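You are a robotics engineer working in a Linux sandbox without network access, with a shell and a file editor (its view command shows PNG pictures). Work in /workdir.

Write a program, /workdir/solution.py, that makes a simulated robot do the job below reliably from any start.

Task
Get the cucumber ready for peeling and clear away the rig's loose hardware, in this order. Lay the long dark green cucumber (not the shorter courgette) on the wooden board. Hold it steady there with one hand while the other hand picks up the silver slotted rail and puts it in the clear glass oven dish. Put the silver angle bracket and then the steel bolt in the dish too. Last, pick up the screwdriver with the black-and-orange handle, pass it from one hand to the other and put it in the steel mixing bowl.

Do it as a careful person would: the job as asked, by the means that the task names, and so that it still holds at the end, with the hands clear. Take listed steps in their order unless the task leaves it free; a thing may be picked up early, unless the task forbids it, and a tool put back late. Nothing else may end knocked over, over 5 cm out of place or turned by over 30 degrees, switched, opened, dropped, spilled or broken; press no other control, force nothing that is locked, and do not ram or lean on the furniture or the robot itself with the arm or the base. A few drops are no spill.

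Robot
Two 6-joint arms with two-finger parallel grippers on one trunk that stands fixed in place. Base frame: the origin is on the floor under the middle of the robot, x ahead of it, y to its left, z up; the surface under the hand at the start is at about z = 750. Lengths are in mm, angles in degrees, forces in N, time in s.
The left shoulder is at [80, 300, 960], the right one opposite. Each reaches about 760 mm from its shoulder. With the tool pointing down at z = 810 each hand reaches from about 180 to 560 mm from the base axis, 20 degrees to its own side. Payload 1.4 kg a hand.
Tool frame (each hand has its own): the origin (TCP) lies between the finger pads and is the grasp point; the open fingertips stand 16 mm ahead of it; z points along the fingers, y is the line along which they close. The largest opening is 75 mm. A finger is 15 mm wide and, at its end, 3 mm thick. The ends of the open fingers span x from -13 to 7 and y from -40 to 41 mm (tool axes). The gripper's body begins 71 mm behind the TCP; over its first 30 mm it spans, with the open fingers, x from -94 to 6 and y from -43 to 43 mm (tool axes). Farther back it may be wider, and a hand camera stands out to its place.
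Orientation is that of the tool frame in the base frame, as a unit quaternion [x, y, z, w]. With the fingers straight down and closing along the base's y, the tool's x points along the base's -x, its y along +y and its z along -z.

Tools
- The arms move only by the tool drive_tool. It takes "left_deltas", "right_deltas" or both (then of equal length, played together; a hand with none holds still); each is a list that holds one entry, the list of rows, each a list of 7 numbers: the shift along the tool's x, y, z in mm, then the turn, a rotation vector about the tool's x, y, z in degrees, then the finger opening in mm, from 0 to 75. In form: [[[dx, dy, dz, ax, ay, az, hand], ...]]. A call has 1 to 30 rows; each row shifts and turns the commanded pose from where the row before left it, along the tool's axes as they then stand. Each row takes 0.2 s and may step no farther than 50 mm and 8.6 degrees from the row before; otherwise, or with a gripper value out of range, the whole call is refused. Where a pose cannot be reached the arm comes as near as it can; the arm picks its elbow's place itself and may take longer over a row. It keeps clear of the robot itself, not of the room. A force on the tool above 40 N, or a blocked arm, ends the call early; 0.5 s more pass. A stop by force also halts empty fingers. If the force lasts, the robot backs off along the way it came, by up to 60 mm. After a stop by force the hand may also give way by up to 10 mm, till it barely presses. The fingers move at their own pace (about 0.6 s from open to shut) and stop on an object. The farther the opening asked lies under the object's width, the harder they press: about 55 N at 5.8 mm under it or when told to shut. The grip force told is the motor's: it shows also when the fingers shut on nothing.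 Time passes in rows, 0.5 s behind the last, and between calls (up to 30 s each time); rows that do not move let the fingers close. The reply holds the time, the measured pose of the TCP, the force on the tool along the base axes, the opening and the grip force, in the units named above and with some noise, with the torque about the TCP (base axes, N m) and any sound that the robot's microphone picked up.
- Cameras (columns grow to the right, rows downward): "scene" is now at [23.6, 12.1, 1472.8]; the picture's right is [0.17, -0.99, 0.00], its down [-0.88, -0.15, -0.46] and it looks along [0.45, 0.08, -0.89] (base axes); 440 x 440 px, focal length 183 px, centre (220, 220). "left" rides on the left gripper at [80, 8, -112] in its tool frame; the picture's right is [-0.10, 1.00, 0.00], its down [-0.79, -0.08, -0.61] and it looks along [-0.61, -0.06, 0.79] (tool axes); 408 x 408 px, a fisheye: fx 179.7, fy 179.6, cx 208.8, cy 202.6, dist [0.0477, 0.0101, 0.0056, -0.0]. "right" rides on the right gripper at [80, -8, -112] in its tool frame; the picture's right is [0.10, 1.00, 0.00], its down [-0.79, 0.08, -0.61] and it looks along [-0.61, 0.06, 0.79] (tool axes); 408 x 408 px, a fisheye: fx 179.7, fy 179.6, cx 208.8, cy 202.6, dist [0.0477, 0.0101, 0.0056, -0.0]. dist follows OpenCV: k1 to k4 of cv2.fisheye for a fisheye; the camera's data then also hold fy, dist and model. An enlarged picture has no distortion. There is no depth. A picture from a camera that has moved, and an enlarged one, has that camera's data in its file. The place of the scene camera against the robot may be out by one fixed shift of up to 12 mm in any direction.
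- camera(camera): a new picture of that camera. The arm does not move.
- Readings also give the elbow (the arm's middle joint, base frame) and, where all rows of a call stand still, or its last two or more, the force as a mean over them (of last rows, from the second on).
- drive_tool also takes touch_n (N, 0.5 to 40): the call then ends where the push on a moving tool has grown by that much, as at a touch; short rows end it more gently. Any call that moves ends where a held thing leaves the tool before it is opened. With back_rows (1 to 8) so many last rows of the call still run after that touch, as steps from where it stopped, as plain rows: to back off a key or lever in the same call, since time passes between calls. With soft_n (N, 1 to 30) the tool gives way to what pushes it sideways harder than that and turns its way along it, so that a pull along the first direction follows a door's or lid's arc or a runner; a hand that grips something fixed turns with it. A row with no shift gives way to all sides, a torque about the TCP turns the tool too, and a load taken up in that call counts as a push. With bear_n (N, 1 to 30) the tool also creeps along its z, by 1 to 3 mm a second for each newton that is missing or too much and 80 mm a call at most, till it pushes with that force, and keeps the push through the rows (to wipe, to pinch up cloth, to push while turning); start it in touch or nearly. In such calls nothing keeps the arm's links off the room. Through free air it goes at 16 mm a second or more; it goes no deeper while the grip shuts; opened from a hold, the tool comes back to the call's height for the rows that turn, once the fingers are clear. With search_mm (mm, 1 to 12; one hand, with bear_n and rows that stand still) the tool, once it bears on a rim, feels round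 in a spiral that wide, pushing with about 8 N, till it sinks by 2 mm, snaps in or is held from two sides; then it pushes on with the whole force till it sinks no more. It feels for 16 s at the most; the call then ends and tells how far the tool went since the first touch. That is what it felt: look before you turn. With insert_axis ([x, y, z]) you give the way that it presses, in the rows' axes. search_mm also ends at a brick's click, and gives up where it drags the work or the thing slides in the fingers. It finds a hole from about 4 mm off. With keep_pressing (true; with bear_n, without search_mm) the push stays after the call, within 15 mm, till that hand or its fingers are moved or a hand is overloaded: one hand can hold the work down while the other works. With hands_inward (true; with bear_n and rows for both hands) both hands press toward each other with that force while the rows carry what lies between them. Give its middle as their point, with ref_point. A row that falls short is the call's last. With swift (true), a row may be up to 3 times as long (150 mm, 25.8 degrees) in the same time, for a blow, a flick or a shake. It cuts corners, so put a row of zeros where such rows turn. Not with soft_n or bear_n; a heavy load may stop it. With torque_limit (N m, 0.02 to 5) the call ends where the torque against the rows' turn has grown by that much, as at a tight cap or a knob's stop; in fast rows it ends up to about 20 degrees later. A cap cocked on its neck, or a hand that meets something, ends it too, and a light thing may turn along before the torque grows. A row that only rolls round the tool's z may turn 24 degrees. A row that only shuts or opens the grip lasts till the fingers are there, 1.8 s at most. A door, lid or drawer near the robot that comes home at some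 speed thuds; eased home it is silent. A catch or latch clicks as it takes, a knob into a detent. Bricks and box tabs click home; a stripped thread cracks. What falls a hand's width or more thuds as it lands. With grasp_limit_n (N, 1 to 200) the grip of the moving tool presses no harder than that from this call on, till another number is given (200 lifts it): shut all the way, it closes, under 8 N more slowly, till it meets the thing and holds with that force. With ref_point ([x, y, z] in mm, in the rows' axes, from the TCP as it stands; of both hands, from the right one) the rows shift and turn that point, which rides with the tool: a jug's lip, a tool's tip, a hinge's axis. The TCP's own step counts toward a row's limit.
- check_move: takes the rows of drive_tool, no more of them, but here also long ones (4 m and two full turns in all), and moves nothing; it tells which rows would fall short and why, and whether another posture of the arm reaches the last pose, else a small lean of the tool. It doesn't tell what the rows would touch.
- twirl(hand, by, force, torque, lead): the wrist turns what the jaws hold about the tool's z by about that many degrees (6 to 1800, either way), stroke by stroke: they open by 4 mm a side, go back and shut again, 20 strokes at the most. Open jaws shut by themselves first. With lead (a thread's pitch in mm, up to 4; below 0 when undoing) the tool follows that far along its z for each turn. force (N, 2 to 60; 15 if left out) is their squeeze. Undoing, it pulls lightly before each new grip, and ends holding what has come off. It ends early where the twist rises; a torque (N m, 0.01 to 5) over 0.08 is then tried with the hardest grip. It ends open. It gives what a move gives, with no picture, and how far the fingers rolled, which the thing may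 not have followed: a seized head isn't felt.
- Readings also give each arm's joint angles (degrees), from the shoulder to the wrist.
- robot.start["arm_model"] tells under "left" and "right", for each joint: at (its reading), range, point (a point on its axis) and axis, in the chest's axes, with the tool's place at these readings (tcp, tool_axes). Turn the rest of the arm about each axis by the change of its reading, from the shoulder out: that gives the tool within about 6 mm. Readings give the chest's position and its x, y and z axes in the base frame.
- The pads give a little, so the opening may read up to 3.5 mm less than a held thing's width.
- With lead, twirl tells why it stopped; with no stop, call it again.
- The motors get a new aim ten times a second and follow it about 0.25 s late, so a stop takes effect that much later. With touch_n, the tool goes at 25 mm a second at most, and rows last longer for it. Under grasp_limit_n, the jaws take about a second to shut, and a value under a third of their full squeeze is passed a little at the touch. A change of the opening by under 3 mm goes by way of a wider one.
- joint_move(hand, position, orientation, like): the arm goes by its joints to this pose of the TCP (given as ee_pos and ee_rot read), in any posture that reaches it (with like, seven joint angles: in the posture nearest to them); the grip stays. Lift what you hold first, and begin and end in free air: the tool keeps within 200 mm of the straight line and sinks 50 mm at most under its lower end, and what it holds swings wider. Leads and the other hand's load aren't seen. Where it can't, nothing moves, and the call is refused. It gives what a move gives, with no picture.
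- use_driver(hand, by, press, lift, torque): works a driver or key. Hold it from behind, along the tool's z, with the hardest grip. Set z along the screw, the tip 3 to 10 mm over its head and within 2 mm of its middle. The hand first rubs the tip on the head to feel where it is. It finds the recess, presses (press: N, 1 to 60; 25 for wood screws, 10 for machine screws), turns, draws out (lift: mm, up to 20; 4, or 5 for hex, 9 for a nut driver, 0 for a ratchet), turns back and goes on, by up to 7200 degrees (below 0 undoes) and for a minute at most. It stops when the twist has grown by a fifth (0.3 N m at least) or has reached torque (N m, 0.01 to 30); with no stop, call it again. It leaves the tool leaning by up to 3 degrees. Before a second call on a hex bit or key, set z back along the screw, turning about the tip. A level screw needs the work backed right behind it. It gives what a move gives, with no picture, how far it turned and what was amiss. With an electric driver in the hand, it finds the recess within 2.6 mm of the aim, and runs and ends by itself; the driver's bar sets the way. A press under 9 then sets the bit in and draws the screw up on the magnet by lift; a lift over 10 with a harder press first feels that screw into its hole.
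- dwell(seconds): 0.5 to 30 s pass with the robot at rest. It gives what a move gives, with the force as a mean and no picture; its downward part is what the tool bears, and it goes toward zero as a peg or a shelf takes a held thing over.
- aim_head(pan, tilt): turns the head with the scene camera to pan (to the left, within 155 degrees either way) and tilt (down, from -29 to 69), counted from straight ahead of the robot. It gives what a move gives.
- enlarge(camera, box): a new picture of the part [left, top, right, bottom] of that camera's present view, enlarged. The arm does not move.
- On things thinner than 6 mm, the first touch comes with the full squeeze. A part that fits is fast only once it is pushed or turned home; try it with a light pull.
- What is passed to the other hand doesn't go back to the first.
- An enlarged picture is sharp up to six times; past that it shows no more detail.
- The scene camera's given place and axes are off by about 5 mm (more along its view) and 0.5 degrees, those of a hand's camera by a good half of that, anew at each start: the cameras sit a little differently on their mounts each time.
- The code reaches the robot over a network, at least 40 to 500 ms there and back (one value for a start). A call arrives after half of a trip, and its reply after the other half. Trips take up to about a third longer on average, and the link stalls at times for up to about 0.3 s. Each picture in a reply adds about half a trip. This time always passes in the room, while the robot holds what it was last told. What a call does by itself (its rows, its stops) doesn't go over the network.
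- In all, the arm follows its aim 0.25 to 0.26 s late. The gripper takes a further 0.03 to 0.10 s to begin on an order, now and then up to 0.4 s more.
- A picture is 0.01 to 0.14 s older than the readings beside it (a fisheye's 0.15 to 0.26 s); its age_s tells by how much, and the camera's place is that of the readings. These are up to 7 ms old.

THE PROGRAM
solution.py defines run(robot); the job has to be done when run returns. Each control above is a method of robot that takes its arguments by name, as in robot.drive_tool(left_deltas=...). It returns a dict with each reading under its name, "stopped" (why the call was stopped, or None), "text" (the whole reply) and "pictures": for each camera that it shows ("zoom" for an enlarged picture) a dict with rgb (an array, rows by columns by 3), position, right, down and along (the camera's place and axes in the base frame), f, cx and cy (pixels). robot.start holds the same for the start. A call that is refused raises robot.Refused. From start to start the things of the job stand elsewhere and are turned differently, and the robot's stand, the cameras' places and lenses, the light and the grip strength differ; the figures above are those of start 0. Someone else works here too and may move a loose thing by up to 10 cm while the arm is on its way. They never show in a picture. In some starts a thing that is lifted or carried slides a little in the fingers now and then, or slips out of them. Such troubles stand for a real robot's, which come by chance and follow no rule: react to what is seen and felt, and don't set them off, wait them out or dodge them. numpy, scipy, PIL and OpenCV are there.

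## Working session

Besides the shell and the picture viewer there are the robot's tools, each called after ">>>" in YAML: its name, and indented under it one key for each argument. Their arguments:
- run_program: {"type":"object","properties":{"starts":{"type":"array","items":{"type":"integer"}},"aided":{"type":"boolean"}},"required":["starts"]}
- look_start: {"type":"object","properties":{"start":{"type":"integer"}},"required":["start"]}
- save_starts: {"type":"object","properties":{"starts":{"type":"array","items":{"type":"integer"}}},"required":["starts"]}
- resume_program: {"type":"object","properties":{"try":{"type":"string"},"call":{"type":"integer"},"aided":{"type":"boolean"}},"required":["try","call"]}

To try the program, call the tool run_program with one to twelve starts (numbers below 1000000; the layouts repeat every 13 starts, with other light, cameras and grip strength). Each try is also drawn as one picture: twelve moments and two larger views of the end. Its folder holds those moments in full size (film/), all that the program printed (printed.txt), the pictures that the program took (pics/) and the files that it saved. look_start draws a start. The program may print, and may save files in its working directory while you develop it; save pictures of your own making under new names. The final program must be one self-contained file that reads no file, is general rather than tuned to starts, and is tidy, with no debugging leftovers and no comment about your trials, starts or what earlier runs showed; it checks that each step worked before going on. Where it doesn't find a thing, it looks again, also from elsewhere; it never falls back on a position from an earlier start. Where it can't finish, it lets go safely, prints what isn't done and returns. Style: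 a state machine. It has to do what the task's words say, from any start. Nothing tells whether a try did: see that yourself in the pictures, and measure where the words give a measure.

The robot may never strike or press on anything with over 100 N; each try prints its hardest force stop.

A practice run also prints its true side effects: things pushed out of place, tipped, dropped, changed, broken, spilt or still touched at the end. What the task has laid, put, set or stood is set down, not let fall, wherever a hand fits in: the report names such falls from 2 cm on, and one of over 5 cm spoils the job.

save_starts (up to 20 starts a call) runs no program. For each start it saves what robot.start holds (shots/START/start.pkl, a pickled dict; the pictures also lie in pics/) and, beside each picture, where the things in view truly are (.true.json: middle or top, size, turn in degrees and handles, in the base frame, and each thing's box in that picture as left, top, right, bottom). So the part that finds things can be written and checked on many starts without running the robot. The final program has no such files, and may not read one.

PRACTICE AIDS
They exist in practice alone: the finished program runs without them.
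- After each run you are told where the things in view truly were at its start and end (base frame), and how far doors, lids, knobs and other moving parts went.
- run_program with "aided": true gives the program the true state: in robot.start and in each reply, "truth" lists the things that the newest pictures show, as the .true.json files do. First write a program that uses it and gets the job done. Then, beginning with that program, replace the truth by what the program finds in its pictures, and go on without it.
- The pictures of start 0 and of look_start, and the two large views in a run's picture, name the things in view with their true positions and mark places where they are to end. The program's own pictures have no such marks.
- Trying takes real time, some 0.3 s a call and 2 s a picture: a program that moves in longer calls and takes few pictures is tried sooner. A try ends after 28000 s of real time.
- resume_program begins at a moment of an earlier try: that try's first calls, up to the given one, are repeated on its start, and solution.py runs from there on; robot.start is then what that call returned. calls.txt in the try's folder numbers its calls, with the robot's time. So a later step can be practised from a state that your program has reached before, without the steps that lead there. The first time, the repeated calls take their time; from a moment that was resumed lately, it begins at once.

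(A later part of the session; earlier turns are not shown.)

```bash
cd /workdir; cat dev/p5_planning.py dev/p4_robot.py
```

```text
# ---------------------------------------------------------------- planning

# How a thing may be gripped: places along it, the line's y, the fingertips' height over what it lies
# on, the openings to come down with, its width there, the widths that tell of a good grip, and the
# force in N that it stands (200 is no limit).
Grip = collections.namedtuple("Grip", "spots y tips openings width least most squeeze")
GRIPS = {
    CUCUMBER: Grip((-7, -37, 23), 0, 6, (75, 64), 47, 33, 56, 14),
    RAIL: Grip((0, -25, 25, -48, 48, -56, 56, -64, 64), 0, 2.5, (44, 32), 20, 12, 30, 200),
    BRACKET: Grip((0, -22, 22), -18, 13, (34, 20), 4, 0.5, 9, 200),
    BOLT: Grip((0, 10, 18), 0, 0.8, (36, 24), 10, 4, 22, 200),
    SCREWDRIVER: Grip((-66, -76, -14), 0, 2.5, (60, 46), 32, 2.5, 38, 200),
}
LET_GO = 14             # how much wider than a thing the fingers open to free it

# How a thing may be set down: the turns, pitches and rolls it may have against what it goes on,
# how far (x and y) from the middle of that, what each mm from the middle costs, the gap to keep
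# around it, from how high it is lowered, and how far to press on for its weight to leave the arm.
Lay = collections.namedtuple("Lay", "yaws pitches rolls spread centring gap rise press")
AROUND, ROLLS = range(0, 360, 15), range(-45, 46, 9)
LENGTHWISE = [end + skew for end in (0, 180) for skew in (0, -8, 8, -20, 20)]
LAYS = {
    CUCUMBER: Lay((0, 180, -8, 8, 172, 188), (0, -3, 3), (0, -10, 10, -20, 20), (15, 50), 0.12, 10, 70, 7),
    RAIL: Lay(LENGTHWISE, (0, -6, 6), ROLLS[1:-1], (30, 60), 0, 8, 76, 4),
    BRACKET: Lay(AROUND, (0, -10, 10), ROLLS[1:-1], (75, 55), 0.01, 8, 76, 4),
    BOLT: Lay(AROUND, (0, -15, 15), ROLLS, (80, 60), 0.01, 8, 76, 4),
    SCREWDRIVER: Lay(AROUND, (-29, -34, -39), ROLLS, (50, 50), 0, 2, 108, -3),
}
ANYWHERE = Lay(AROUND, (0,), ROLLS, (80, 120), 0.01, 10, 70, 5)


def strain(room):
    """What it costs to work with so few degrees left to a joint's end."""
    return np.where(room > 4, np.maximum(18 - room, 0) * 0.6, np.inf)


def clearance(points, obstacles):
    return min([40.0] + [thing.distance(points).min() for thing in obstacles])


def grasps(arm, thing, obstacles):
    """The ways to grip a thing as it lies, best first: (cost, tool pose in the thing's frame, opening)."""
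    grip, found = GRIPS[thing.shape], []
    for spot, flip, lean in itertools.product(grip.spots, (0, 180), (0, 12, 24, 36, -12, -24)):
        tool = pointing([spot, grip.y, 0], flip, lean, flip)
        tool = tool.raised(grip.tips - tool.to_world(hand_skin(40))[:, 2].min())
        pose = thing.pose @ tool
        effort = strain(arm.model.solve(pose.shifted(np.outer([0, 70], UP)))[1].min())
        if effort == np.inf:
            continue
        effort += 0.06 * abs(lean) + 0.1 * abs(spot - thing.shape.balance[0])
        options = []
        for rank, opening in enumerate(grip.openings):
            points = pose.to_world(np.concatenate(
                [hand_skin(width) for width in (opening, (opening + grip.width) // 2, grip.width)]))
            gap = clearance(np.r_[points, points + 25 * UP], obstacles)
            if gap > 1:
                options.append((effort + 3 * rank + 2.5 * max(9 - gap, 0), tool, opening))
        found += sorted(options, key=lambda option: option[0])[:1]
    return sorted(found, key=lambda option: option[0])


class Relief:
    """The heights of all that stands around a place."""

    STEP, HALF = 2.0, 440

    def __init__(self, centre, obstacles):
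        points = table_points(centre, self.HALF, self.STEP)
        self.origin, self.field = points[0, 0, :2], points[..., 2].astype(np.float32)
        for thing in obstacles:
            for block, cloud in zip(thing.shape.blocks, thing.clouds()):
                layer = np.zeros_like(self.field)
                if isinstance(block, Shell):
                    layer[:] = TABLE + block.height(points - thing.pose.p)
                else:
                    cells = np.round((cloud[:, :2] - self.origin) / self.STEP)[:, ::-1].astype(np.int32)
                    cv2.fillConvexPoly(layer, cv2.convexHull(cells), float(cloud[:, 2].max()))
                self.field = np.maximum(self.field, layer)
        self.widened = {}

    def landing(self, places, points, gap):
        """How high the origin of some points stands when they come down over each of the places,
        keeping a gap sideways."""
        if gap not in self.widened:
            size = 2 * round(gap / self.STEP) + 1
            self.widened[gap] = cv2.dilate(self.field, cv2.getStructuringElement(cv2.MORPH_ELLIPSE, (size, size)))
        stride = np.array([len(self.field), 1])
        cells = (np.round((places[:, :2] - self.origin) / self.STEP).astype(int) @ stride)[:, None] \
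            + np.round(points[:, :2] / self.STEP).astype(int) @ stride
        return (self.widened[gap].take(cells, mode="clip") - points[:, 2].astype(np.float32)).max(1)


def placement(arm, shape, tool, lay, site, relief, limit=np.inf):
    """The best way to set down a thing around a site (a pose on the floor there): (cost, tool pose).

    tool is the tool's pose in the thing's frame. What costs more than the limit is passed over."""
    offsets = np.array([(x, y, 0) for x, y in itertools.product(
        *[np.linspace(-s, s, 2 * round(s / 10) + 1) for s in lay.spread])])
    places = site.to_world(offsets)
    turns = site.R @ attitudes(lay.yaws, lay.pitches, lay.rolls)
    turns = turns[(turns @ tool.R)[:, 2, 2] < -0.55]
    samples = places[::max(len(places) // 12, 1), None] + 15 * UP
    turns = turns[arm.model.solve(Pose(samples, turns) @ tool)[1].max(0) > 0]
    hand = tool.to_world(hand_skin(GRIPS[shape].width + LET_GO))
    best = (limit, None)
    for spin in turns:
        cost = lay.centring * np.linalg.norm(offsets, axis=1) + 12 * (1 + (spin @ tool.R)[2, 2]) \
            + (spin @ shape.balance - shape.balance - site.p)[2]
        heights = relief.landing(places, shape.skin @ spin.T, lay.gap)
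        if (cost + heights).min() >= best[0]:
            continue
        points = hand @ spin.T
        heights = np.maximum(heights, relief.landing(places, points[points[:, 2] < 130], 8) + 2)
        cost += heights
        if cost.min() < best[0]:
            poses = Pose(np.c_[places[:, :2], heights], spin) @ tool
            cost += strain(arm.model.solve(poses.shifted(np.outer([0, lay.rise], UP)[:, None]))[1].min(0))
            best = min(best, (cost.min(), poses[cost.argmin()]), key=lambda option: option[0])
    return best


def sweep_clearance(arm, path, obstacles):
    """For each of these joint positions, how near the hand, its load and the forearm come to anything."""
    shell = hand_skin(round(arm.width))
    if arm.load:
        shell = np.r_[shell, arm.load.skin()]
    clouds = []
    for joints in path:
        tool, corners = arm.model.skeleton(joints)
        spine = np.r_[np.linspace(corners[2], corners[3], 6), corners[4:]]
        clouds.append(np.r_[tool.to_world(shell), (spine[:, None] + 46 * BALL[::3]).reshape(-1, 3)])
    clouds = np.array(clouds)
    return np.min([clouds[..., 2].min(1) - TABLE] + [thing.distance(clouds).min(1) for thing in obstacles], axis=0)


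def route(arm, goal, obstacles, wanted=22.0):
    """Legs (each a list of joint positions) that lift the hand clear, take it across and down to the goal."""
    shell = np.r_[hand_skin(round(arm.width)), arm.load.skin() if arm.load else np.zeros((0, 3))]

    def aloft(pose, level, outward):
        """The pose with its lowest point at a level, leaning outward if it is not to be reached else."""
        rise = max(level - pose.to_world(shell)[:, 2].min(), 0)
        away = bearing(pose.p - arm.model.points[0])
        for lean in (0, 12, 24):
            lifted = Pose(pose.p + [outward, 0, rise], turn(heading(away - 90), lean) @ pose.R)
            if arm.model.solve(lifted)[1] > 1:
                return lifted
        return pose

    start, best = arm.pose, (-np.inf, None)
    for level, outward in itertools.product(TABLE + np.array([30, 55, 85, 125, 160, 200]), (0, 45)):
        first, last = aloft(start, level, outward), aloft(goal, level, 0)
        up, down = arm.line(start, first), arm.line(last, goal)
        over, room = arm.model.solve(last)
        if up is None or down is None or room < 0:
            continue
        across = np.linspace(up[-1], over, 3 + int(np.degrees(abs(over - up[-1]).max()) / 3))[1:]
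        gaps = [sweep_clearance(arm, leg, obstacles) for leg in ([arm.joints, *up], across, down)]
        spare = min(gaps[0].min() - min(gaps[0][0] - 3, 8), gaps[1].min() - wanted,
                    gaps[2].min() - min(gaps[2][-1] - 3, 8))
        legs = [leg for leg, length in ((up, first.p - start.p), (across, 9), (down, last.p - goal.p))
                if np.linalg.norm(length) > 3]
        if spare > 0:
            return legs
        best = max(best, (spare, legs), key=lambda option: option[0])
    if best[0] < -14:
        raise Trouble(f"no clear way for the {arm.name} arm")
    return best[1]


# The tool poses, about the screwdriver's axis, with which its collar or its shaft may be taken over.
TAKEOVERS = [pointing([x, 0, 1], flip, lean, flip) for x in (-10, 20) for flip in (0, 180) for lean in (0, 15, 30)]


def meeting(giver, hold, taker, onward, obstacles):
    """The best way to pass the screwdriver, for the giver's tool pose (hold) in its frame.

    onward holds, for each of the takeovers, what it costs to go on from it. Returns the cost, the
    giver's pose, the taker's pose in the screwdriver's frame, and that without its roll about the shaft."""
    spots = np.array([(x, y, z) for x in (330, 400) for y in (-120, -40, 40, 120, 200) for z in (850, 890)], float)
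    turns = attitudes(range(0, 360, 20), (0, -20, 20, -40, 40), range(0, 360, 20)) @ SHAFT.R.T
    turns = turns[(turns @ hold.R)[:, 2, 2] < -0.15]
    drivers = Pose(spots[:, None] - turns @ SHAFT.p, turns)
    giving, room = giver.model.solve(drivers @ hold)
    fit = room > 12
    drivers, giving = drivers[fit], giving[fit]
    base = strain(room[fit]) + 0.06 * (drivers.p[:, 2] - 830) + 12 * abs((drivers.R @ SHAFT.R)[:, 2, 0]) \
        + 8 * (drivers.R @ hold.R)[:, 2, 2]
    giver_hand, options = Thing(hand_shape(GRIPS[SCREWDRIVER].width), hold), []
    for (tool, ahead), roll in itertools.product(zip(TAKEOVERS, onward), (110, 135, 160, -160, -135, -110)):
        take = SHAFT @ Pose(R=turn([1, 0, 0], roll)) @ tool
        gap = giver_hand.distance(take.to_world(hand_skin(60))).min()
        if gap > 12 and ahead < min(onward) + 40:
            taking, room = taker.model.solve(drivers @ take)
            room = np.minimum(room, taker.model.solve(drivers @ take.backed(70))[1])
            cost = base + ahead + strain(room) + max(25 - gap, 0) + 14 * (drivers.R @ take.R)[:, 2, 2]
            options += [(cost[k], k, take, tool, taking[k]) for k in np.argsort(cost)[:60] if cost[k] < np.inf]
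    for cost, k, take, tool, taking in sorted(options, key=lambda option: option[0])[:400]:
        others = obstacles + giver.body(giving[k])[1:]
        waiting = taker.model.solve(drivers[k] @ take.backed(70))[0]
        if min(sweep_clearance(giver, [giving[k]], obstacles + taker.body(taking)[1:]).min(),
               sweep_clearance(taker, [taking, waiting], others).min()) > 24:
            return cost, drivers[k] @ hold, take, SHAFT @ tool
    return np.inf, None, None, None


# ---------------------------------------------------------------- the robot's head and arms

class Trouble(Exception):
    """A step did not go as meant."""


class Head:
    """The scene camera, set right by the lines on the table."""

    TILES = [np.array([x, y, TABLE]) for x in (330, 650) for y in (-320, 0, 320)]

    def __init__(self, robot):
        self.robot, self.fix = robot, Pose()
        robot.aim_head(pan=0, tilt=60)
        self.whole = View(robot.camera(camera="scene")["pictures"]["scene"])
        self.phase = None

    def zoom(self, point, half=190):
        size = 2 * int(self.whole.focal[0] * half / self.whole.pose.to_local(point)[2])
        left, top = np.clip(self.whole.project(point) - size / 2, 0, self.whole.size - size).astype(int).tolist()
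        reply = self.robot.enlarge(camera="scene", box=[left, top, left + size, top + size])
        return self.corrected(View(reply["pictures"]["zoom"]))

    def corrected(self, view):
        view.pose = self.fix @ view.pose
        return view

    def overview(self):
        """Pictures of the whole table. The first ones also find the camera's tilt and the grid's phase."""
        views = [self.corrected(View(self.robot.camera(camera="scene")["pictures"]["scene"]))]
        views += [self.zoom(point) for point in self.TILES]
        if self.phase is None:
            found = [grid_marks(view, point, 260) for view, point in zip(views[1:], self.TILES)]
            rays, axis, weight = marks = [np.concatenate(part) for part in zip(*found)]
            pose = views[1].pose
            waves = weight[:, None] * np.exp(2j * np.pi * pose.to_world(rays) / PITCH)
            phase = np.array([np.angle(waves[axis == k, k].sum()) for k in (0, 1)]) * PITCH / 2 / np.pi
            step, _, _ = fit_grid(marks, pose, Pose(), phase, spread_of(30, 2))
            self.phase = phase - step[:2]
            self.fix = pose.nudged(np.r_[0, 0, step[2:]]) @ pose.inverse()
            views = [self.corrected(view) for view in views]
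        return views


class Arm:
    """One arm with its hand and camera. All poses are true ones, as far as its pictures tell."""

    STILL = np.zeros((3, 6))
    DRIFT = np.diag(np.r_[np.zeros(6), 0.7, 0.7, 0.7, np.radians([0.1, 0.1, 0.1])] ** 2)

    def __init__(self, robot, name):
        self.robot, self.name, self.side = robot, name, 1 if name == "left" else -1
        self.model = Kinematics(robot.start["arm_model"][name], robot.start["chest position"])
        self.doubt = np.diag(np.r_[np.radians([0.6, 0.6, 0.6, 4, 4, 4]), 12, 12, 8, np.radians([0.8] * 3)] ** 2)
        self.opening, self.sense = OPEN, np.zeros(6)
        self.load = None        # the Thing that it holds, in the tool frame
        self.read(robot.start)
        self.mount = self.model.as_read(self.joints).inverse() @ View(robot.start["pictures"][name]).pose
        self.mount_known, self.glimpses = False, []
        self.calibrated = False

    def read(self, reply):
        tool = Pose(reply[f"{self.name}_ee_pos"], Rotation.from_quat(reply[f"{self.name}_ee_rot"]).as_matrix())
        self.joints = self.model.refine(np.radians(reply[f"{self.name}_joint angles"])[Kinematics.JOINTS], tool)
        self.width = reply[f"{self.name}_width"]

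    @property
    def pose(self):
        return self.model.true(self.joints)

    def held(self):
        return Thing(self.load.shape, self.pose @ self.load.pose)

    def body(self, joints=None, opening=None):
        """The hand and the links as Things."""
        tool, corners = self.model.skeleton(self.joints if joints is None else joints)
        links = [capsule(start, end, 48) for start, end in itertools.pairwise(corners)]
        return [Thing(hand_shape(round(opening or self.width)), tool), Thing(Shape("arm", links), Pose())]

    def drive(self, rows, **options):
        rows = [[*map(float, row), float(self.opening)] for row in rows]
        try:
            reply = self.robot.drive_tool(**{f"{self.name}_deltas": [rows]}, **options)
        except self.robot.Refused as refusal:
            raise Trouble(f"a move of the {self.name} arm was refused: {refusal}") from refusal
        self.read(reply)
        return reply["stopped"]

    def open(self, opening=OPEN):
        self.load, self.opening = None, min(opening, OPEN)
        self.drive(self.STILL)

    def shut(self, grip):
        """Close the fingers as this Grip asks. Returns whether they have stopped on the thing."""
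        self.opening = 0
        self.drive(self.STILL, grasp_limit_n=grip.squeeze)
        return grip.least < self.width < grip.most

    def check_load(self):
        if self.load and self.width < GRIPS[self.load.shape].least:
            name, self.load = self.load.shape.name, None
            raise Trouble(f"the {name} slipped out of the {self.name} hand")

    def reach(self, joints):
        """How far out from the shoulder the hand's weight hangs; the arm is the softer and stickier for it."""
        return np.linalg.norm((self.model.as_read(joints).backed(60).p - self.model.points[1])[:2])

    def aim_for(self, joints):
        """The pose to command for these joints: each must be led by its friction, the way it last turned."""
        lead = np.radians([0.15, 0.22 + self.reach(joints) / 1000, 0.33, 0.3, 0.15, 0.2])
        return self.model.as_read(joints + lead * self.sense)

    def move(self, path, pace=32.0):
        """Run smoothly through these joint positions, at up to pace mm a row."""
        path = np.array([self.joints, *path])
        poses = [self.model.as_read(joints) for joints in path]
        steps = np.array([a.step_to(b) for a, b in itertools.pairwise(poses)])
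        way = np.cumsum(np.r_[0, np.maximum(np.linalg.norm(steps[:, :3], axis=1),
                                            280 * np.linalg.norm(steps[:, 3:], axis=1))])
        count = int(1.6 * way[-1] / pace) + 1
        marks = way[-1] * (1 - np.cos(np.linspace(0, np.pi, count + 1))) / 2
        stages = np.array([np.interp(marks, way, column) for column in path.T]).T
        rows, aim, turned = [], self.aim_for(self.joints), self.joints
        for joints in stages[1:]:
            moving = abs(joints - turned) > 0.0015
            self.sense = np.where(moving, np.sign(joints - turned), self.sense)
            turned = np.where(moving, joints, turned)
            last, aim = aim, self.aim_for(joints)
            step = last.inverse() @ aim
            rows.append(np.r_[step.p, np.degrees(rotvec(step.R))])
        rows.append(np.zeros(6))
        for first in range(0, len(rows), 30):
            stopped = self.drive(rows[first:first + 30])
            if stopped:
                self.drive(self.STILL)
            self.check_load()
            if stopped:
                raise Trouble(f"the {self.name} arm was stopped: {stopped}")

    def line(self, start, goal):
        """Joint positions along the straight way between two poses, or None if it is out of reach."""
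        step = start.step_to(goal)
        parts = np.linspace(0, 1, 2 + int(np.linalg.norm(step[:3]) / 12))[1:, None] * step
        joints, room = self.model.solve(
            Pose(start.p + parts[:, :3], Rotation.from_rotvec(parts[:, 3:]).as_matrix() @ start.R))
        return joints if room.min() > -1 else None

    def glide(self, goal, pace=16.0):
        path = self.line(self.pose, goal)
        if path is None:
            raise Trouble(f"the {self.name} arm cannot reach where it should go")
        self.move(path, pace)

    def feel_way(self, goal, stride=11.0):
        """Go straight to the goal in steps so short that the soft joints only nudge what is in the way.

        Returns the distance left where the tool stops following, or 0."""
        start, step = self.pose, self.pose.step_to(goal)
        way, count = unit(step[:3]), 1 + int(np.linalg.norm(step[:3]) / stride)
        for part in np.arange(1, count + 1) / count:
            stage = start.nudged(part * step)
            self.glide(stage, 8)
            lagging = self.pose
            if (stage.p - lagging.p) @ way > 4:
                self.glide(lagging.shifted(max(5, self.reach(self.joints) ** 2 / 45000) * way), 8)
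                if (self.pose.p - lagging.p) @ way < 2:
                    return (goal.p - self.pose.p) @ way
        return 0.0

    def settle(self, goal, within=1.5, tries=5):
        """Take out what is left between the tool and the goal."""
        for _ in range(tries):
            miss = self.pose.step_to(goal)
            if np.linalg.norm(miss[:3]) < within and np.linalg.norm(miss[3:]) < 0.025:
                break
            self.glide(goal)

    def look(self, phase):
        """A picture from the hand. The table's lines in it correct the model of the arm."""
        view = View(self.robot.camera(camera=self.name)["pictures"][self.name])
        self.doubt = self.doubt + self.DRIFT
        pose, step = self.pose, np.zeros(6)
        for scales in ((20, 14, 9, 6, 4, 2.5, 1.5, 1.5), (4, 2.5, 1.5, 1.5)):
            view.pose = pose.nudged(step) @ self.mount
            marks = grid_marks(view, 0.6 * view.pose.p + 0.4 * pose.p, 330)
            step, spread, good = fit_grid(marks, pose, self.mount, phase, spread_of(12, 4), step, scales)
        if min((good & (marks[1] == axis)).sum() for axis in (0, 1)) > 35 and good.mean() > 0.5:
            effect = self.model.sensitivity(self.joints)
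            gain = self.doubt @ effect.T @ np.linalg.inv(effect @ self.doubt @ effect.T + spread + spread_of(0.3, 0.08))
            self.model.set_errors(self.model.errors + gain @ step)
            self.doubt, self.calibrated = self.doubt - gain @ effect @ self.doubt, True
        return self.placed(view)

    def zoom(self, point, half=100):
        """An enlarged picture of what lies around a point."""
        aim = self.mount.to_local(self.pose.to_local(point))
        pixel = np.array([204, 204]) + 180 * np.arctan2(np.hypot(*aim[:2]), aim[2]) * unit(aim[:2])
        left, top = np.clip(pixel - half, 50, 358 - 2 * half).astype(int).tolist()
        reply = self.robot.enlarge(camera=self.name, box=[left, top, left + 2 * half, top + 2 * half])
        return self.placed(View(reply["pictures"]["zoom"]))

    def placed(self, view):
        view.pose = self.pose @ self.mount
        view.hide([self.pose.to_world(cloud) for cloud in jaw_clouds(self.width)])
        return view

    def find_fingertips(self):
        """Learn where the camera sits on the hand from where the open fingertips show.

        Each pixel keeps its brightest value from several places, so that only the fingers stay dark."""
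        view = View(self.robot.enlarge(camera=self.name, box=[140, 130, 280, 270])["pictures"]["zoom"])
        view.pose, table = self.mount, table_colour(view.rgb.reshape(-1, 3))
        if table is not None:
            self.glimpses.append(np.minimum(cv2.GaussianBlur(view.rgb[..., 0], (0, 0), 0.8) / table[0], 1))
        if len(self.glimpses) < 3:
            return
        tips = np.array([(6.0, side * (self.width / 2 + 1.4), 15.0) for side in (-1, 1)])
        light, rows = np.max(self.glimpses, axis=0), []
        for tip in tips:
            corner = view.project(tip).astype(int) - 32
            patch = window(light, corner, (64, 64))
            ground, finger = np.median(patch[:6]), np.percentile(patch[-8:], 8)
            dark = (patch < (ground + finger) / 2).astype(np.uint8)
            _, labels, stats, _ = cv2.connectedComponentsWithStats(dark)
            label = np.bincount(labels[-1], dark[-1]).argmax()
            top = stats[label, cv2.CC_STAT_TOP]
            columns = np.nonzero(labels[top:top + 3] == label)[1]
            if ground < 0.7 or finger > 0.45 or not 6 < top < 56 or np.ptp(columns) > 12:
                return
            ray = unit(view.rays(corner + [columns.mean(), top - 0.5]))
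            rows.append(np.eye(3) - np.outer(ray, ray))
        eye = np.linalg.solve(sum(rows) + 0.02 * np.eye(3),
                              sum(row @ tip for row, tip in zip(rows, tips)) + 0.02 * self.mount.p)
        change = np.linalg.norm(eye - self.mount.p)
        if change < 11:
            self.mount, self.mount_known = Pose(eye, self.mount.R), True
            self.doubt[6:9, 6:9] += change ** 2 * np.eye(3)
```

```bash
cd /workdir; cat dev/p2_shapes.py dev/p3_vision.py
```

```text
# ---------------------------------------------------------------- shapes

CORNERS = np.array(list(itertools.product((-1.0, 1.0), repeat=3)))
BALL = np.array([np.cos(up) * heading(around) + np.sin(up) * UP
                 for up in np.radians([-60, -30, 0, 30, 60]) for around in range(0, 360, 30)] + [UP, -UP])


class Block:
    """A box with edges rounded by a radius; with no width and height it is a capsule."""

    def __init__(self, centre, half, radius=0.0, colour=None, R=None):
        self.pose, self.half, self.radius, self.colour = Pose(centre, R), np.array(half, float), radius, colour
        corners = np.unique(self.pose.to_world(CORNERS * self.half), axis=0)
        self.cloud = (corners[:, None] + radius * BALL).reshape(-1, 3) if radius else corners
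        # Upright faces mirror the table, so only the top of a box surely shows its own colour.
        self.face = self.cloud if radius or R is not None else corners[corners[:, 2] > self.pose.p[2]]

    def distance(self, points):
        out = abs(self.pose.to_local(points)) - self.half
        return np.linalg.norm(np.maximum(out, 0), axis=-1) + np.minimum(out.max(-1), 0) - self.radius

    def skin(self, spacing):
        """Points all over the surface, for tests of clearance."""
        steps = [np.linspace(-h, h, int(np.ceil(2 * h / spacing)) + 1) for h in self.half]
        points = self.pose.to_world(list(itertools.product(*steps)))
        if self.radius:
            points = (points[:, None] + self.radius * BALL[::1 if self.radius > 25 else 5]).reshape(-1, 3)
        return points[self.distance(points) > -0.5]


class Rod:
    """A cut cone around a nearly level line along x; each end is (x, height, radius)."""

    def __init__(self, start, end, colour):
        self.xs, self.heights, self.radii = np.transpose([start, end]).astype(float)
        self.colour = colour
        self.cloud = self.face = np.array([(x, r * np.cos(a), z + r * np.sin(a))
                                           for x, z, r in (start, end) for a in np.radians(range(0, 360, 30))])

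    def distance(self, points):
        x = points[..., 0]
        across = np.hypot(points[..., 1], points[..., 2] - np.interp(x, self.xs, self.heights))
        out = np.stack([abs(x - self.xs.mean()) - np.ptp(self.xs) / 2, across - np.interp(x, self.xs, self.radii)])
        return np.linalg.norm(np.maximum(out, 0), axis=0) + np.minimum(out.max(0), 0)

    def skin(self, spacing):
        rings = self.cloud.reshape(2, -1, 3)
        return np.linspace(*rings, 2 + int(np.ptp(self.xs) / spacing / 2)).reshape(-1, 3)


def rods(stations, colours):
    return [Rod(start, end, colour) for (start, end), colour in zip(itertools.pairwise(stations), colours)]


class Shell:
    """The wall of a round bowl, from its profile of radii and heights."""

    def __init__(self, profile, colour):
        self.profile, self.colour = np.array(profile, float), colour
        rings = [[r * heading(a) + z * UP for a in range(0, 360, 10)] for r, z in self.profile]
        self.cloud, self.face = np.concatenate(rings), np.array(rings[-1])

    def distance(self, points):
        flat = np.stack([np.hypot(points[..., 0], points[..., 1]), points[..., 2]], -1)[..., None, :]
        start, along = self.profile[:-1], np.diff(self.profile, axis=0)
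        part = np.clip(((flat - start) * along).sum(-1) / (along ** 2).sum(-1), 0, 1)
        return np.linalg.norm(flat - start - part[..., None] * along, axis=-1).min(-1) - 1

    def height(self, points):
        return np.interp(np.hypot(points[..., 0], points[..., 1]), *self.profile.T, right=0)


def capsule(start, end, radius):
    along = unit(end - start)
    side = unit(np.cross(along, [0.31, 0.57, 0.76]))
    return Block((start + end) / 2, [np.linalg.norm(end - start) / 2, 0, 0], radius,
                 R=np.c_[along, side, np.cross(along, side)])


class Shape:
    """A thing as it rests: x along its length, z up from what it lies on.

    period is the turn after which it looks the same; balance is its centre of mass."""

    def __init__(self, name, blocks, period=360, balance=(0, 0, 0)):
        self.name, self.blocks, self.period, self.balance = name, blocks, period, np.array(balance, float)
        self.cloud = np.concatenate([block.cloud for block in blocks])
        self.low, self.high = self.cloud.min(0), self.cloud.max(0)
        self.reach = np.linalg.norm(self.cloud[:, :2], axis=1).max()
        self.rise = max((block.cloud[:, 2].max() for block in blocks if block.colour), default=self.high[2])

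    def skin(self):
        return np.concatenate([block.skin(12) for block in self.blocks])


class Thing:
    """A shape at a pose."""

    def __init__(self, shape, pose):
        self.shape, self.pose = shape, pose

    def distance(self, points, far=40.0):
        """How far each point is from the thing; what is farther than far counts as far."""
        local = self.pose.to_local(points)
        near = ((local > self.shape.low - far) & (local < self.shape.high + far)).all(-1)
        result = np.full(near.shape, far, float)
        if near.any():
            result[near] = np.min([block.distance(local[near]) for block in self.shape.blocks], axis=0)
        return np.minimum(result, far)

    def clouds(self):
        return [self.pose.to_world(block.cloud) for block in self.shape.blocks]

    def skin(self):
        return self.pose.to_world(self.shape.skin)


CUCUMBER = Shape("cucumber", rods([(-146, 24, 16), (-120, 24, 22), (50, 24, 23), (114, 20, 17), (142, 16, 8)],
                                  ["green"] * 4), balance=(-7, 0, 24))
RAIL = Shape("rail", [Block((0, 0, 10), (75, 10, 10), 0, "metal")], 180, (0, 0, 10))
BRACKET = Shape("bracket", [Block((0, 0, 2), (40, 20, 2), 0, "metal"),
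                            Block((0, -18, 20), (40, 2, 20), 0, "metal")], balance=(0, -8.5, 11.5))
BOLT = Shape("bolt", [Block((3.5, 0, 6), (25.5, 4, 5), 0, "metal"),
                      Block((-25.5, 0, 8.5), (3.5, 6, 8.5), 0, "metal")], balance=(-8, 0, 7))
SCREWDRIVER = Shape("screwdriver", rods([(-100, 18, 10), (-86, 17, 15), (-50, 15, 15.5), (-24, 12.5, 12),
                                         (1, 11, 11)], ["orange", "dark", "dark", "orange"])
                    + rods([(1, 10.5, 2.5), (85, 4, 2.5), (101, 2.5, 2)], ["metal", None]), balance=(-35, 0, 13.5))
SHAFT = Pose([0, 0, 10.5], turn([0, 1, 0], 4.6))       # the screwdriver's axis: its tip rests on the table
BOARD = Shape("board", [Block((0, 0, 11), (170, 120, 11), 0, "wood")], 180)
BOWL = Shape("bowl", [Shell([(0, 5), (44, 5), (62, 16), (78, 33), (92, 56), (102, 80), (109, 100)], "grey")], 0)
DISH = Shape("dish", [Block((0, 0, 3), (105, 80, 3))]
             + [Block((0, s * 83, 30), (115, 6, 30)) for s in (-1, 1)]
             + [Block((s * 109, 0, 30), (6, 89, 30)) for s in (-1, 1)]
             + [Block((s * 127, 0, 56), (13, 48, 4)) for s in (-1, 1)]
             + [Block((s * 100, t * 74, 30), (0, 0, 20), 10) for s in (-1, 1) for t in (-1, 1)], 180)
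GOURD = Shape("gourd", [Block((0, 0, 50), (88, 0, 0), 50, "plant")], 180)
GAUGE = Shape("gauge", [Block((0, 0, 10), (125, 110, 10), 0, "steel"), Block((0, 0, 120), (110, 55, 120)),
                        Block((0, 0, 320), (0, 0, 70), 25)], 180)
# The robot's own front: the plate that carries the arms, and their feet.
TRUNK = Thing(Shape("trunk", [Block((20, 0, 840), (150, 450, 16))]
                    + [Block((60, y, 900), (0, 0, 40), 50) for y in (-300, 300)]), Pose())

# What things are put on or in: the height of its floor, and how far that reaches from the middle.
FLOORS = {BOARD: (22.0, np.array([170.0, 120.0])), DISH: (6.0, np.array([105.0, 79.0])),
          BOWL: (6.0, np.array([80.0, 80.0]))}


def rounded_rectangle(half_x, half_y, radius, height):
    return np.array([np.array([sx * (half_x - radius), sy * (half_y - radius), height])
                     + radius * heading(90 * k + a)
                     for k, (sx, sy) in enumerate([(1, 1), (-1, 1), (-1, -1), (1, -1)])
                     for a in range(0, 91, 15)])


def dish_outline(margin):
    return np.r_[rounded_rectangle(114 + margin, 88 + margin, 33 + margin, 60),
                 rounded_rectangle(104 + margin, 78 + margin, 30 + margin, 0)]


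DISH_RIM, DISH_EDGE, DISH_HALO = rounded_rectangle(112.5, 86.5, 33, 60), dish_outline(2), dish_outline(9)

# Cuts through a finger, from its tip back: tool z, least x, greatest x, thickness.
FINGER = np.array([(16, -5, 6, 2.5), (8, -12, 7, 4), (0, -19, 7, 6), (-12, -29, 7, 10), (-28, -46, 7, 21),
                   (-42, -63, 7, 28), (-50, -90, 7, 29), (-68, -95, 7, 27)], float)
PALM = Block((-45, 0, -72), (50, 44, 14))
WRIST = [Block((-45, 0, -125), (0, 0, 20), 32), Block((-45, 0, -185), (0, 0, 0), 66),
         Block((82, 0, -116), (0, 8, 0), 15), Block((30, 0, -122), (50, 4, 0), 8)]


def finger_cut(cut, side, opening, across=2):
    z, least, greatest, thick = cut
    return [(x, side * (opening / 2 + y), z) for x in np.linspace(least, greatest, across) for y in (0, thick)]


def jaw_clouds(opening):
    """The fingers and the palm as convex pieces, in the tool frame."""
    return [PALM.cloud] + [np.array(finger_cut(a, side, opening) + finger_cut(b, side, opening))
                           for a, b in zip(FINGER, FINGER[1:]) for side in (-1, 1)]


@functools.lru_cache(maxsize=None)
def hand_skin(opening):
    """Points all over the hand, in the tool frame."""
    depths = np.r_[16:-30:-4, -34:-70:-8]
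    cuts = np.array([depths] + [np.interp(-depths, -FINGER[:, 0], FINGER[:, k]) for k in (1, 2, 3)]).T
    fingers = [point for cut in cuts for side in (-1, 1)
               for point in finger_cut(cut, side, opening, 2 + int((cut[2] - cut[1]) / 20))]
    return np.concatenate([fingers, PALM.skin(22)] + [block.skin(40) for block in WRIST])


@functools.lru_cache(maxsize=None)
def hand_shape(opening):
    """The hand as something to keep clear of, in the tool frame."""
    fingers = [Block(((least + 7) / 2, side * (opening + thick) / 2, (front + z) / 2),
                     ((7 - least) / 2, thick / 2, (front - z) / 2))
               for front, (z, least, _, thick) in zip((16, 0, -12, -28, -42), FINGER[[2, 3, 4, 5, 7]])
               for side in (-1, 1)]
    return Shape("hand", fingers + [PALM] + WRIST)


# ---------------------------------------------------------------- finding things

def soft(*margins):
    """From -1 (one of the margins is missed) to 1 (all are met)."""
    return np.clip(np.min(margins, axis=0), -1, 1).astype(np.float32)


class Map:
    """Pictures from one place, laid out on the table's plane, with evidence for each colour."""

    def __init__(self, views, centre, half, step=1.0, in_the_way=()):
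        points = table_points(centre, half, step)
        self.origin, self.step, self.eye = points[0, 0, :2], step, views[0].pose.p
        image = np.zeros(points.shape, np.float32)
        self.seen = np.zeros(points.shape[:2], bool)
        for view in views:
            colours, inside = view.sample(points)
            image[inside] = colours[inside]
            self.seen |= inside
        self.seen = cv2.erode(self.seen.astype(np.uint8), np.ones((5, 5))) > 0
        self.seen = self.cover(in_the_way, 12)
        table = table_colour(np.concatenate([view.rgb[::2, ::2].reshape(-1, 3) for view in views]))
        if table is None:
            table, self.seen = np.ones(3, np.float32), np.zeros_like(self.seen)
        self.evidence = self.weigh(cv2.GaussianBlur(image, (0, 0), 0.8), table)

    def weigh(self, image, table):
        """For each kind of surface, how much each pixel looks like it, judged against the table's colour."""
        red, yellow = np.subtract(chroma(image), np.reshape(chroma(table), (2, 1, 1)))
        light = image[..., 1] / table[1]
        greenness = 0.45 * yellow - red
        grey = np.minimum((-0.49 - yellow) / 0.07, (0.07 - greenness) / 0.04)
        bare = soft((yellow + 0.2) / 0.06, (0.12 - abs(red)) / 0.04)
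        wood = soft((0.14 - abs(yellow + 0.35)) / 0.05, (0.11 - abs(red + 0.05)) / 0.04, (light - 0.5) / 0.1)
        green = soft((greenness - 0.04) / 0.05, (-0.2 - red) / 0.05)
        dark = soft(grey, (0.72 - light) / 0.1)
        backdrop = cv2.morphologyEx(light, cv2.MORPH_CLOSE, np.ones((35, 35)))
        metal = soft(grey, (light - 0.68) / 0.1)
        teal = soft((-0.38 - red) / 0.05, (-0.7 - yellow) / 0.05)
        return {
            "metal": metal, "dark": dark, "grey": soft(grey), "teal": teal, "steel": np.maximum(teal, metal),
            "orange": np.maximum(soft((red - 0.09) / 0.05, (-0.12 - yellow) / 0.06), soft((red - 0.18) / 0.05)),
            "ground": np.maximum(wood, soft((yellow + 0.3) / 0.06, (0.2 - abs(red)) / 0.04)),
            "wood": np.maximum(wood, 0) - np.maximum(bare, 0),
            "green": np.maximum(soft(green, -teal, (1.0 - light) / 0.1), np.minimum(dark, 0)),
            "plant": soft(green, (light - 0.6) / 0.1),
            "line": np.clip((0.86 - light / (np.minimum(backdrop, 1.1) + 0.02)) / 0.15, 0, 1).astype(np.float32)}

    def pixels(self, points):
        """Column and row at which points above the table show."""
        stretch = (self.eye[2] - TABLE) / np.maximum(self.eye[2] - points[..., 2:], 20)
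        return ((self.eye[:2] + (points[..., :2] - self.eye[:2]) * stretch - self.origin) / self.step)[..., ::-1]

    def place(self, pixel, height):
        flat = self.origin + self.step * np.asarray(pixel)[::-1]
        return self.eye[:2] + (flat - self.eye[:2]) * (self.eye[2] - height) / (self.eye[2] - TABLE)

    def cover(self, things, margin=2):
        """Which pixels are in sight and not taken up by these things."""
        taken = np.zeros(self.seen.shape, np.uint8)
        for thing in things:
            for cloud in thing.clouds():
                if thing.shape in FLOORS and cloud[:, 2].max() < TABLE + 30:
                    continue        # a floor hides nothing that lies on it
                corners = np.round(self.pixels(cloud)).astype(np.int32)
                cv2.fillConvexPoly(taken, cv2.convexHull(corners), 1)
        return self.seen & (cv2.dilate(taken, np.ones((2 * margin + 1,) * 2)) == 0)

    def shows(self, colour, point):
        corner = np.round(self.pixels(point)).astype(int) - 3
        return window((self.evidence[colour] > 0) & self.seen, corner, (7, 7)).mean() > 0.3

    def blobs(self, colour, free, least, most):
        """The outlines of the patches of a colour with an area (mm2) in this range, largest first."""
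        mask = ((self.evidence[colour] > 0) & free).astype(np.uint8)
        mask = cv2.morphologyEx(mask, cv2.MORPH_CLOSE, np.ones((3, 3)))
        outlines = cv2.findContours(mask, cv2.RETR_EXTERNAL, cv2.CHAIN_APPROX_SIMPLE)[0]
        return sorted((o for o in outlines if least < cv2.contourArea(o) * self.step ** 2 < most),
                      key=cv2.contourArea, reverse=True)


class Matcher:
    """Scores poses of one shape against one map.

    There is a layer of evidence for each coloured block, and a last one for what surrounds it.
    Where the shape is shaded by a hand, its metal may be of any grey."""

    def __init__(self, chart, shape, others=(), shaded=False):
        self.chart, self.shape = chart, shape
        self.free = chart.cover(others)
        self.ground = chart.evidence["ground"] * self.free
        self.blocks = [block for block in shape.blocks if block.colour]
        if shape is DISH:
            self.layers = [chart.evidence["line"] * self.free, -0.5 * chart.evidence["line"] * self.free]
        else:
            colours = ["grey" if shaded and block.colour == "metal" else block.colour for block in self.blocks]
            self.layers = [chart.evidence[colour] * self.free for colour in colours]
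            self.layers.append(0.7 * np.maximum(self.layers[0], 0))

    def stencil(self, pose, shrink=1):
        """A picture of the shape that holds the number of a layer (from 1) in each pixel, and its corner."""
        def outline(cloud):
            return cv2.convexHull((self.chart.pixels(pose.to_world(cloud)) * 16 / shrink).astype(np.int32))

        if self.shape is DISH:
            patches = [(outline(DISH_HALO), 2), (outline(DISH_EDGE), 0)]
        else:
            eye = pose.to_local(self.chart.eye)
            far_first = sorted(enumerate(self.blocks, 1), key=lambda item: -item[1].distance(eye))
            patches = []
            for layer, block in far_first:
                if block.face is not block.cloud:
                    patches.append((outline(block.cloud), len(self.layers)))
                patches.append((outline(block.face), layer))
        corners = np.concatenate([patch[0][:, 0] for patch in patches]) // 16
        low = corners.min(0) - 10
        picture = np.zeros((corners.max(0) - low + 11)[::-1], np.uint8)
        for polygon, layer in patches:
            cv2.fillConvexPoly(picture, polygon - 16 * low, layer, shift=4)
        if self.shape is DISH:
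            cv2.polylines(picture, [outline(DISH_RIM) - 16 * low], True, 1, 2 if shrink == 1 else 1, shift=4)
        return picture, low

    def score(self, pose):
        picture, low = self.stencil(pose)
        return self.chart.step ** 2 * sum(float(window(layer, low, picture.shape)[picture == k].sum())
                                          for k, layer in enumerate(self.layers, 1))

    def tally(self, pose):
        """Areas for each block: the whole, what is in sight, and what shows its colour.

        Two more rows tell the same of a ring around the shape, for the shape's colour and for bare ground."""
        picture, low = self.stencil(pose)
        ring = cv2.dilate(picture, np.ones((19, 19))) > 0
        ring &= (cv2.dilate(picture, np.ones((7, 7))) == 0) & (self.shape is not DISH)
        parts = [picture == k for k in range(1, len(self.layers))] + [ring, ring]
        free = window(self.free, low, picture.shape)
        return self.chart.step ** 2 * np.array([
            (part.sum(), free[part].sum(), (window(layer, low, picture.shape)[part] > 0).sum())
            for part, layer in zip(parts, self.layers + [self.ground])], float)

    def sweep(self, centre, radius, turns, shrink):
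        """The best pose on a coarse grid around a centre, for each turn: (score, pose)."""
        small = [cv2.blur(layer, (shrink, shrink))[::shrink, ::shrink] for layer in self.layers]
        spacing = shrink * self.chart.step
        pad = (np.broadcast_to(radius, 2) / spacing).astype(int)
        top = centre[2] + self.shape.rise
        spacing *= (self.chart.eye[2] - top) / (self.chart.eye[2] - TABLE)
        found = []
        for yaw in turns:
            picture, low = self.stencil(upright(*centre, yaw), shrink)
            total = sum(cv2.matchTemplate(window(layer, low - pad[::-1], np.add(picture.shape, 2 * pad)),
                                          (picture == k).astype(np.float32), cv2.TM_CCORR)
                        for k, layer in enumerate(small, 1))
            x, y = centre[:2] + spacing * (np.array(np.unravel_index(total.argmax(), total.shape)) - pad)
            found.append((float(total.max()), upright(x, y, centre[2], yaw)))
        return found


def window(array, corner, shape):
    """A part of an array, with zeros where it reaches over the edge."""
    part = np.zeros(shape, array.dtype)
    top, left = max(corner[1], 0), max(corner[0], 0)
    inner = array[top:max(corner[1] + shape[0], 0), left:max(corner[0] + shape[1], 0)]
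    part[top - corner[1]:, left - corner[0]:][:inner.shape[0], :inner.shape[1]] = inner
    return part


def climb(score, start, steps, rounds=4):
    """Pattern search for the values with the highest score; the steps halve from round to round."""
    best, values = score(start), np.array(start, float)
    for scale in 0.5 ** np.arange(rounds):
        for _ in range(12):
            before = best
            for step in scale * np.r_[steps, -steps]:
                trial = score(values + step)
                if trial > best:
                    best, values = trial, values + step
            if best == before:
                break
    return best, values


def polish(matchers, pose):
    """The best upright pose near this one, and its score."""
    def at(values):
        return pose @ upright(values[0], values[1], 0, values[2])

    spin = min(4.0, 250 / matchers[0].shape.reach)
    steps = np.diag([3.0, 3.0, spin])[:3 if matchers[0].shape.period else 2]
    best, values = climb(lambda v: sum(m.score(at(v)) for m in matchers), np.zeros(3), steps)
    return best, at(values)


def judge(matchers, pose):
    """How much of a shape at this pose is in sight, and how well that looks like it (both 0 to 1)."""
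    tallies = np.array([matcher.tally(pose) for matcher in matchers])
    in_sight = (tallies[:, :-2, 1].sum(1) / tallies[:, :-2, 0].sum(1)).max()
    _, shown, coloured = tallies.sum(0).T
    *share, alike, ground = coloured / np.maximum(shown, 1)
    match = np.exp(np.average(np.log(np.maximum(share, 0.1)), weights=np.sqrt(shown[:-2]) + 1e-6))
    adrift = max(0.0, 0.45 - ground) if matchers[0].shape in GRIPS and shown[-1] > 100 else 0.0
    return in_sight, match - max(0.0, alike - 0.3) - adrift


# How each shape is searched for: the colour and area (mm2) of the patches that may hold it, how far
# from a patch's middle to look, the steps in degrees and pixels, how well it must match, and how
# much of it must be in sight where it was not seen before.
Search = collections.namedtuple("Search", "colour least most radius turn shrink match sight")
SEARCH = {
    BOARD: Search("wood", 15000, 150000, 90, 6, 6, 0.7, 0.6),
    BOWL: Search(None, 0, 0, 0, 1, 5, 0.8, 0.6),
    DISH: Search(None, 0, 0, 0, 3, 3, 0.6, 0.6),
    GAUGE: Search("teal", 2500, 150000, 120, 15, 6, 0.7, 0.35),
    GOURD: Search("plant", 4000, 60000, 90, 10, 6, 0.7, 0.35),
    CUCUMBER: Search("green", 2500, 30000, 90, 6, 4, 0.7, 0.6),
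    SCREWDRIVER: Search("orange", 90, 2500, 110, 8, 2, 0.5, 0.8),
    RAIL: Search("metal", 700, 16000, 70, 6, 2, 0.72, 0.75),
    BRACKET: Search("metal", 500, 16000, 50, 10, 2, 0.68, 0.6),
    BOLT: Search("metal", 110, 1800, 30, 10, 1, 0.55, 0.8),
}


def full_length(charts, pose):
    """Whether both ends of a cucumber at this pose show: the courgette is too short for that."""
    return all(any(chart.shows("green", pose.to_world([x, 0, 22])) for chart in charts) for x in (-128, 122))


def locate(matchers, ground, centre, radius, known=None, sight=0.3):
    """The pose of a shape, if enough of it shows within the radius of the centre, else None.

    ground gives the height of what a thing would rest on at a place; known is its last pose,
    at which so much of it in sight is enough."""
    shape = matchers[0].shape
    search = SEARCH[shape]
    turns = np.arange(0, shape.period or 1, search.turn)
    leads = []
    for matcher in matchers:
        chart = matcher.chart
        seeds, span = [centre[:2]], np.minimum(radius, np.array(chart.seen.shape) * chart.step / 2)
        if search.colour:
            span = search.radius
            seeds = [chart.place(cv2.minAreaRect(blob)[0], TABLE + shape.rise)
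                     for blob in chart.blobs(search.colour, matcher.free, search.least, search.most)]
            seeds = [seed for seed in seeds if np.linalg.norm(seed - centre[:2]) < radius + span][:8]
        for seed in seeds:
            found = matcher.sweep(np.r_[seed, ground(seed)], span, turns, search.shrink)
            found.sort(key=lambda lead: -lead[0])
            reverse = [lead for lead in found if lead[1].R[:, 0] @ found[0][1].R[:, 0] < 0]
            leads += [found[0][1]] + [lead[1] for lead in reverse[:shape.period == 360]]
    leads.sort(key=lambda lead: -judge(matchers, lead)[1])
    fits = [polish(matchers, lead) for lead in leads[:5]]
    if known:
        score, pose = polish(matchers, known)
        fits.append((1.03 * score, pose))

    def nearby(pose):
        return known is not None and np.linalg.norm(pose.p - known.p) < 130

    def in_place(pose):
        return nearby(pose) and np.linalg.norm(pose.p - known.p) < 40 and abs(pose.R[:, 0] @ known.R[:, 0]) > 0.9

    def merit(fit):
        """The score against the room that the shape takes up in the maps there, whichever way it faces."""
        score, pose = fit
        room = sum(np.count_nonzero(matcher.stencil(pose @ upright(0, 0, 0, yaw))[0])
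                   for matcher in matchers for yaw in (0, 180))
        return nearby(pose), (1.35 if in_place(pose) else 1) * score / room

    for _, pose in sorted(fits, key=merit, reverse=True):
        in_sight, match = judge(matchers, pose)
        enough = sight if in_place(pose) else min(2 * sight, search.sight) if nearby(pose) else search.sight
        if match < search.match or in_sight < enough or np.linalg.norm(pose.p[:2] - centre[:2]) > radius:
            continue
        if shape is not CUCUMBER or nearby(pose) or full_length([matcher.chart for matcher in matchers], pose):
            return pose
    return None
```

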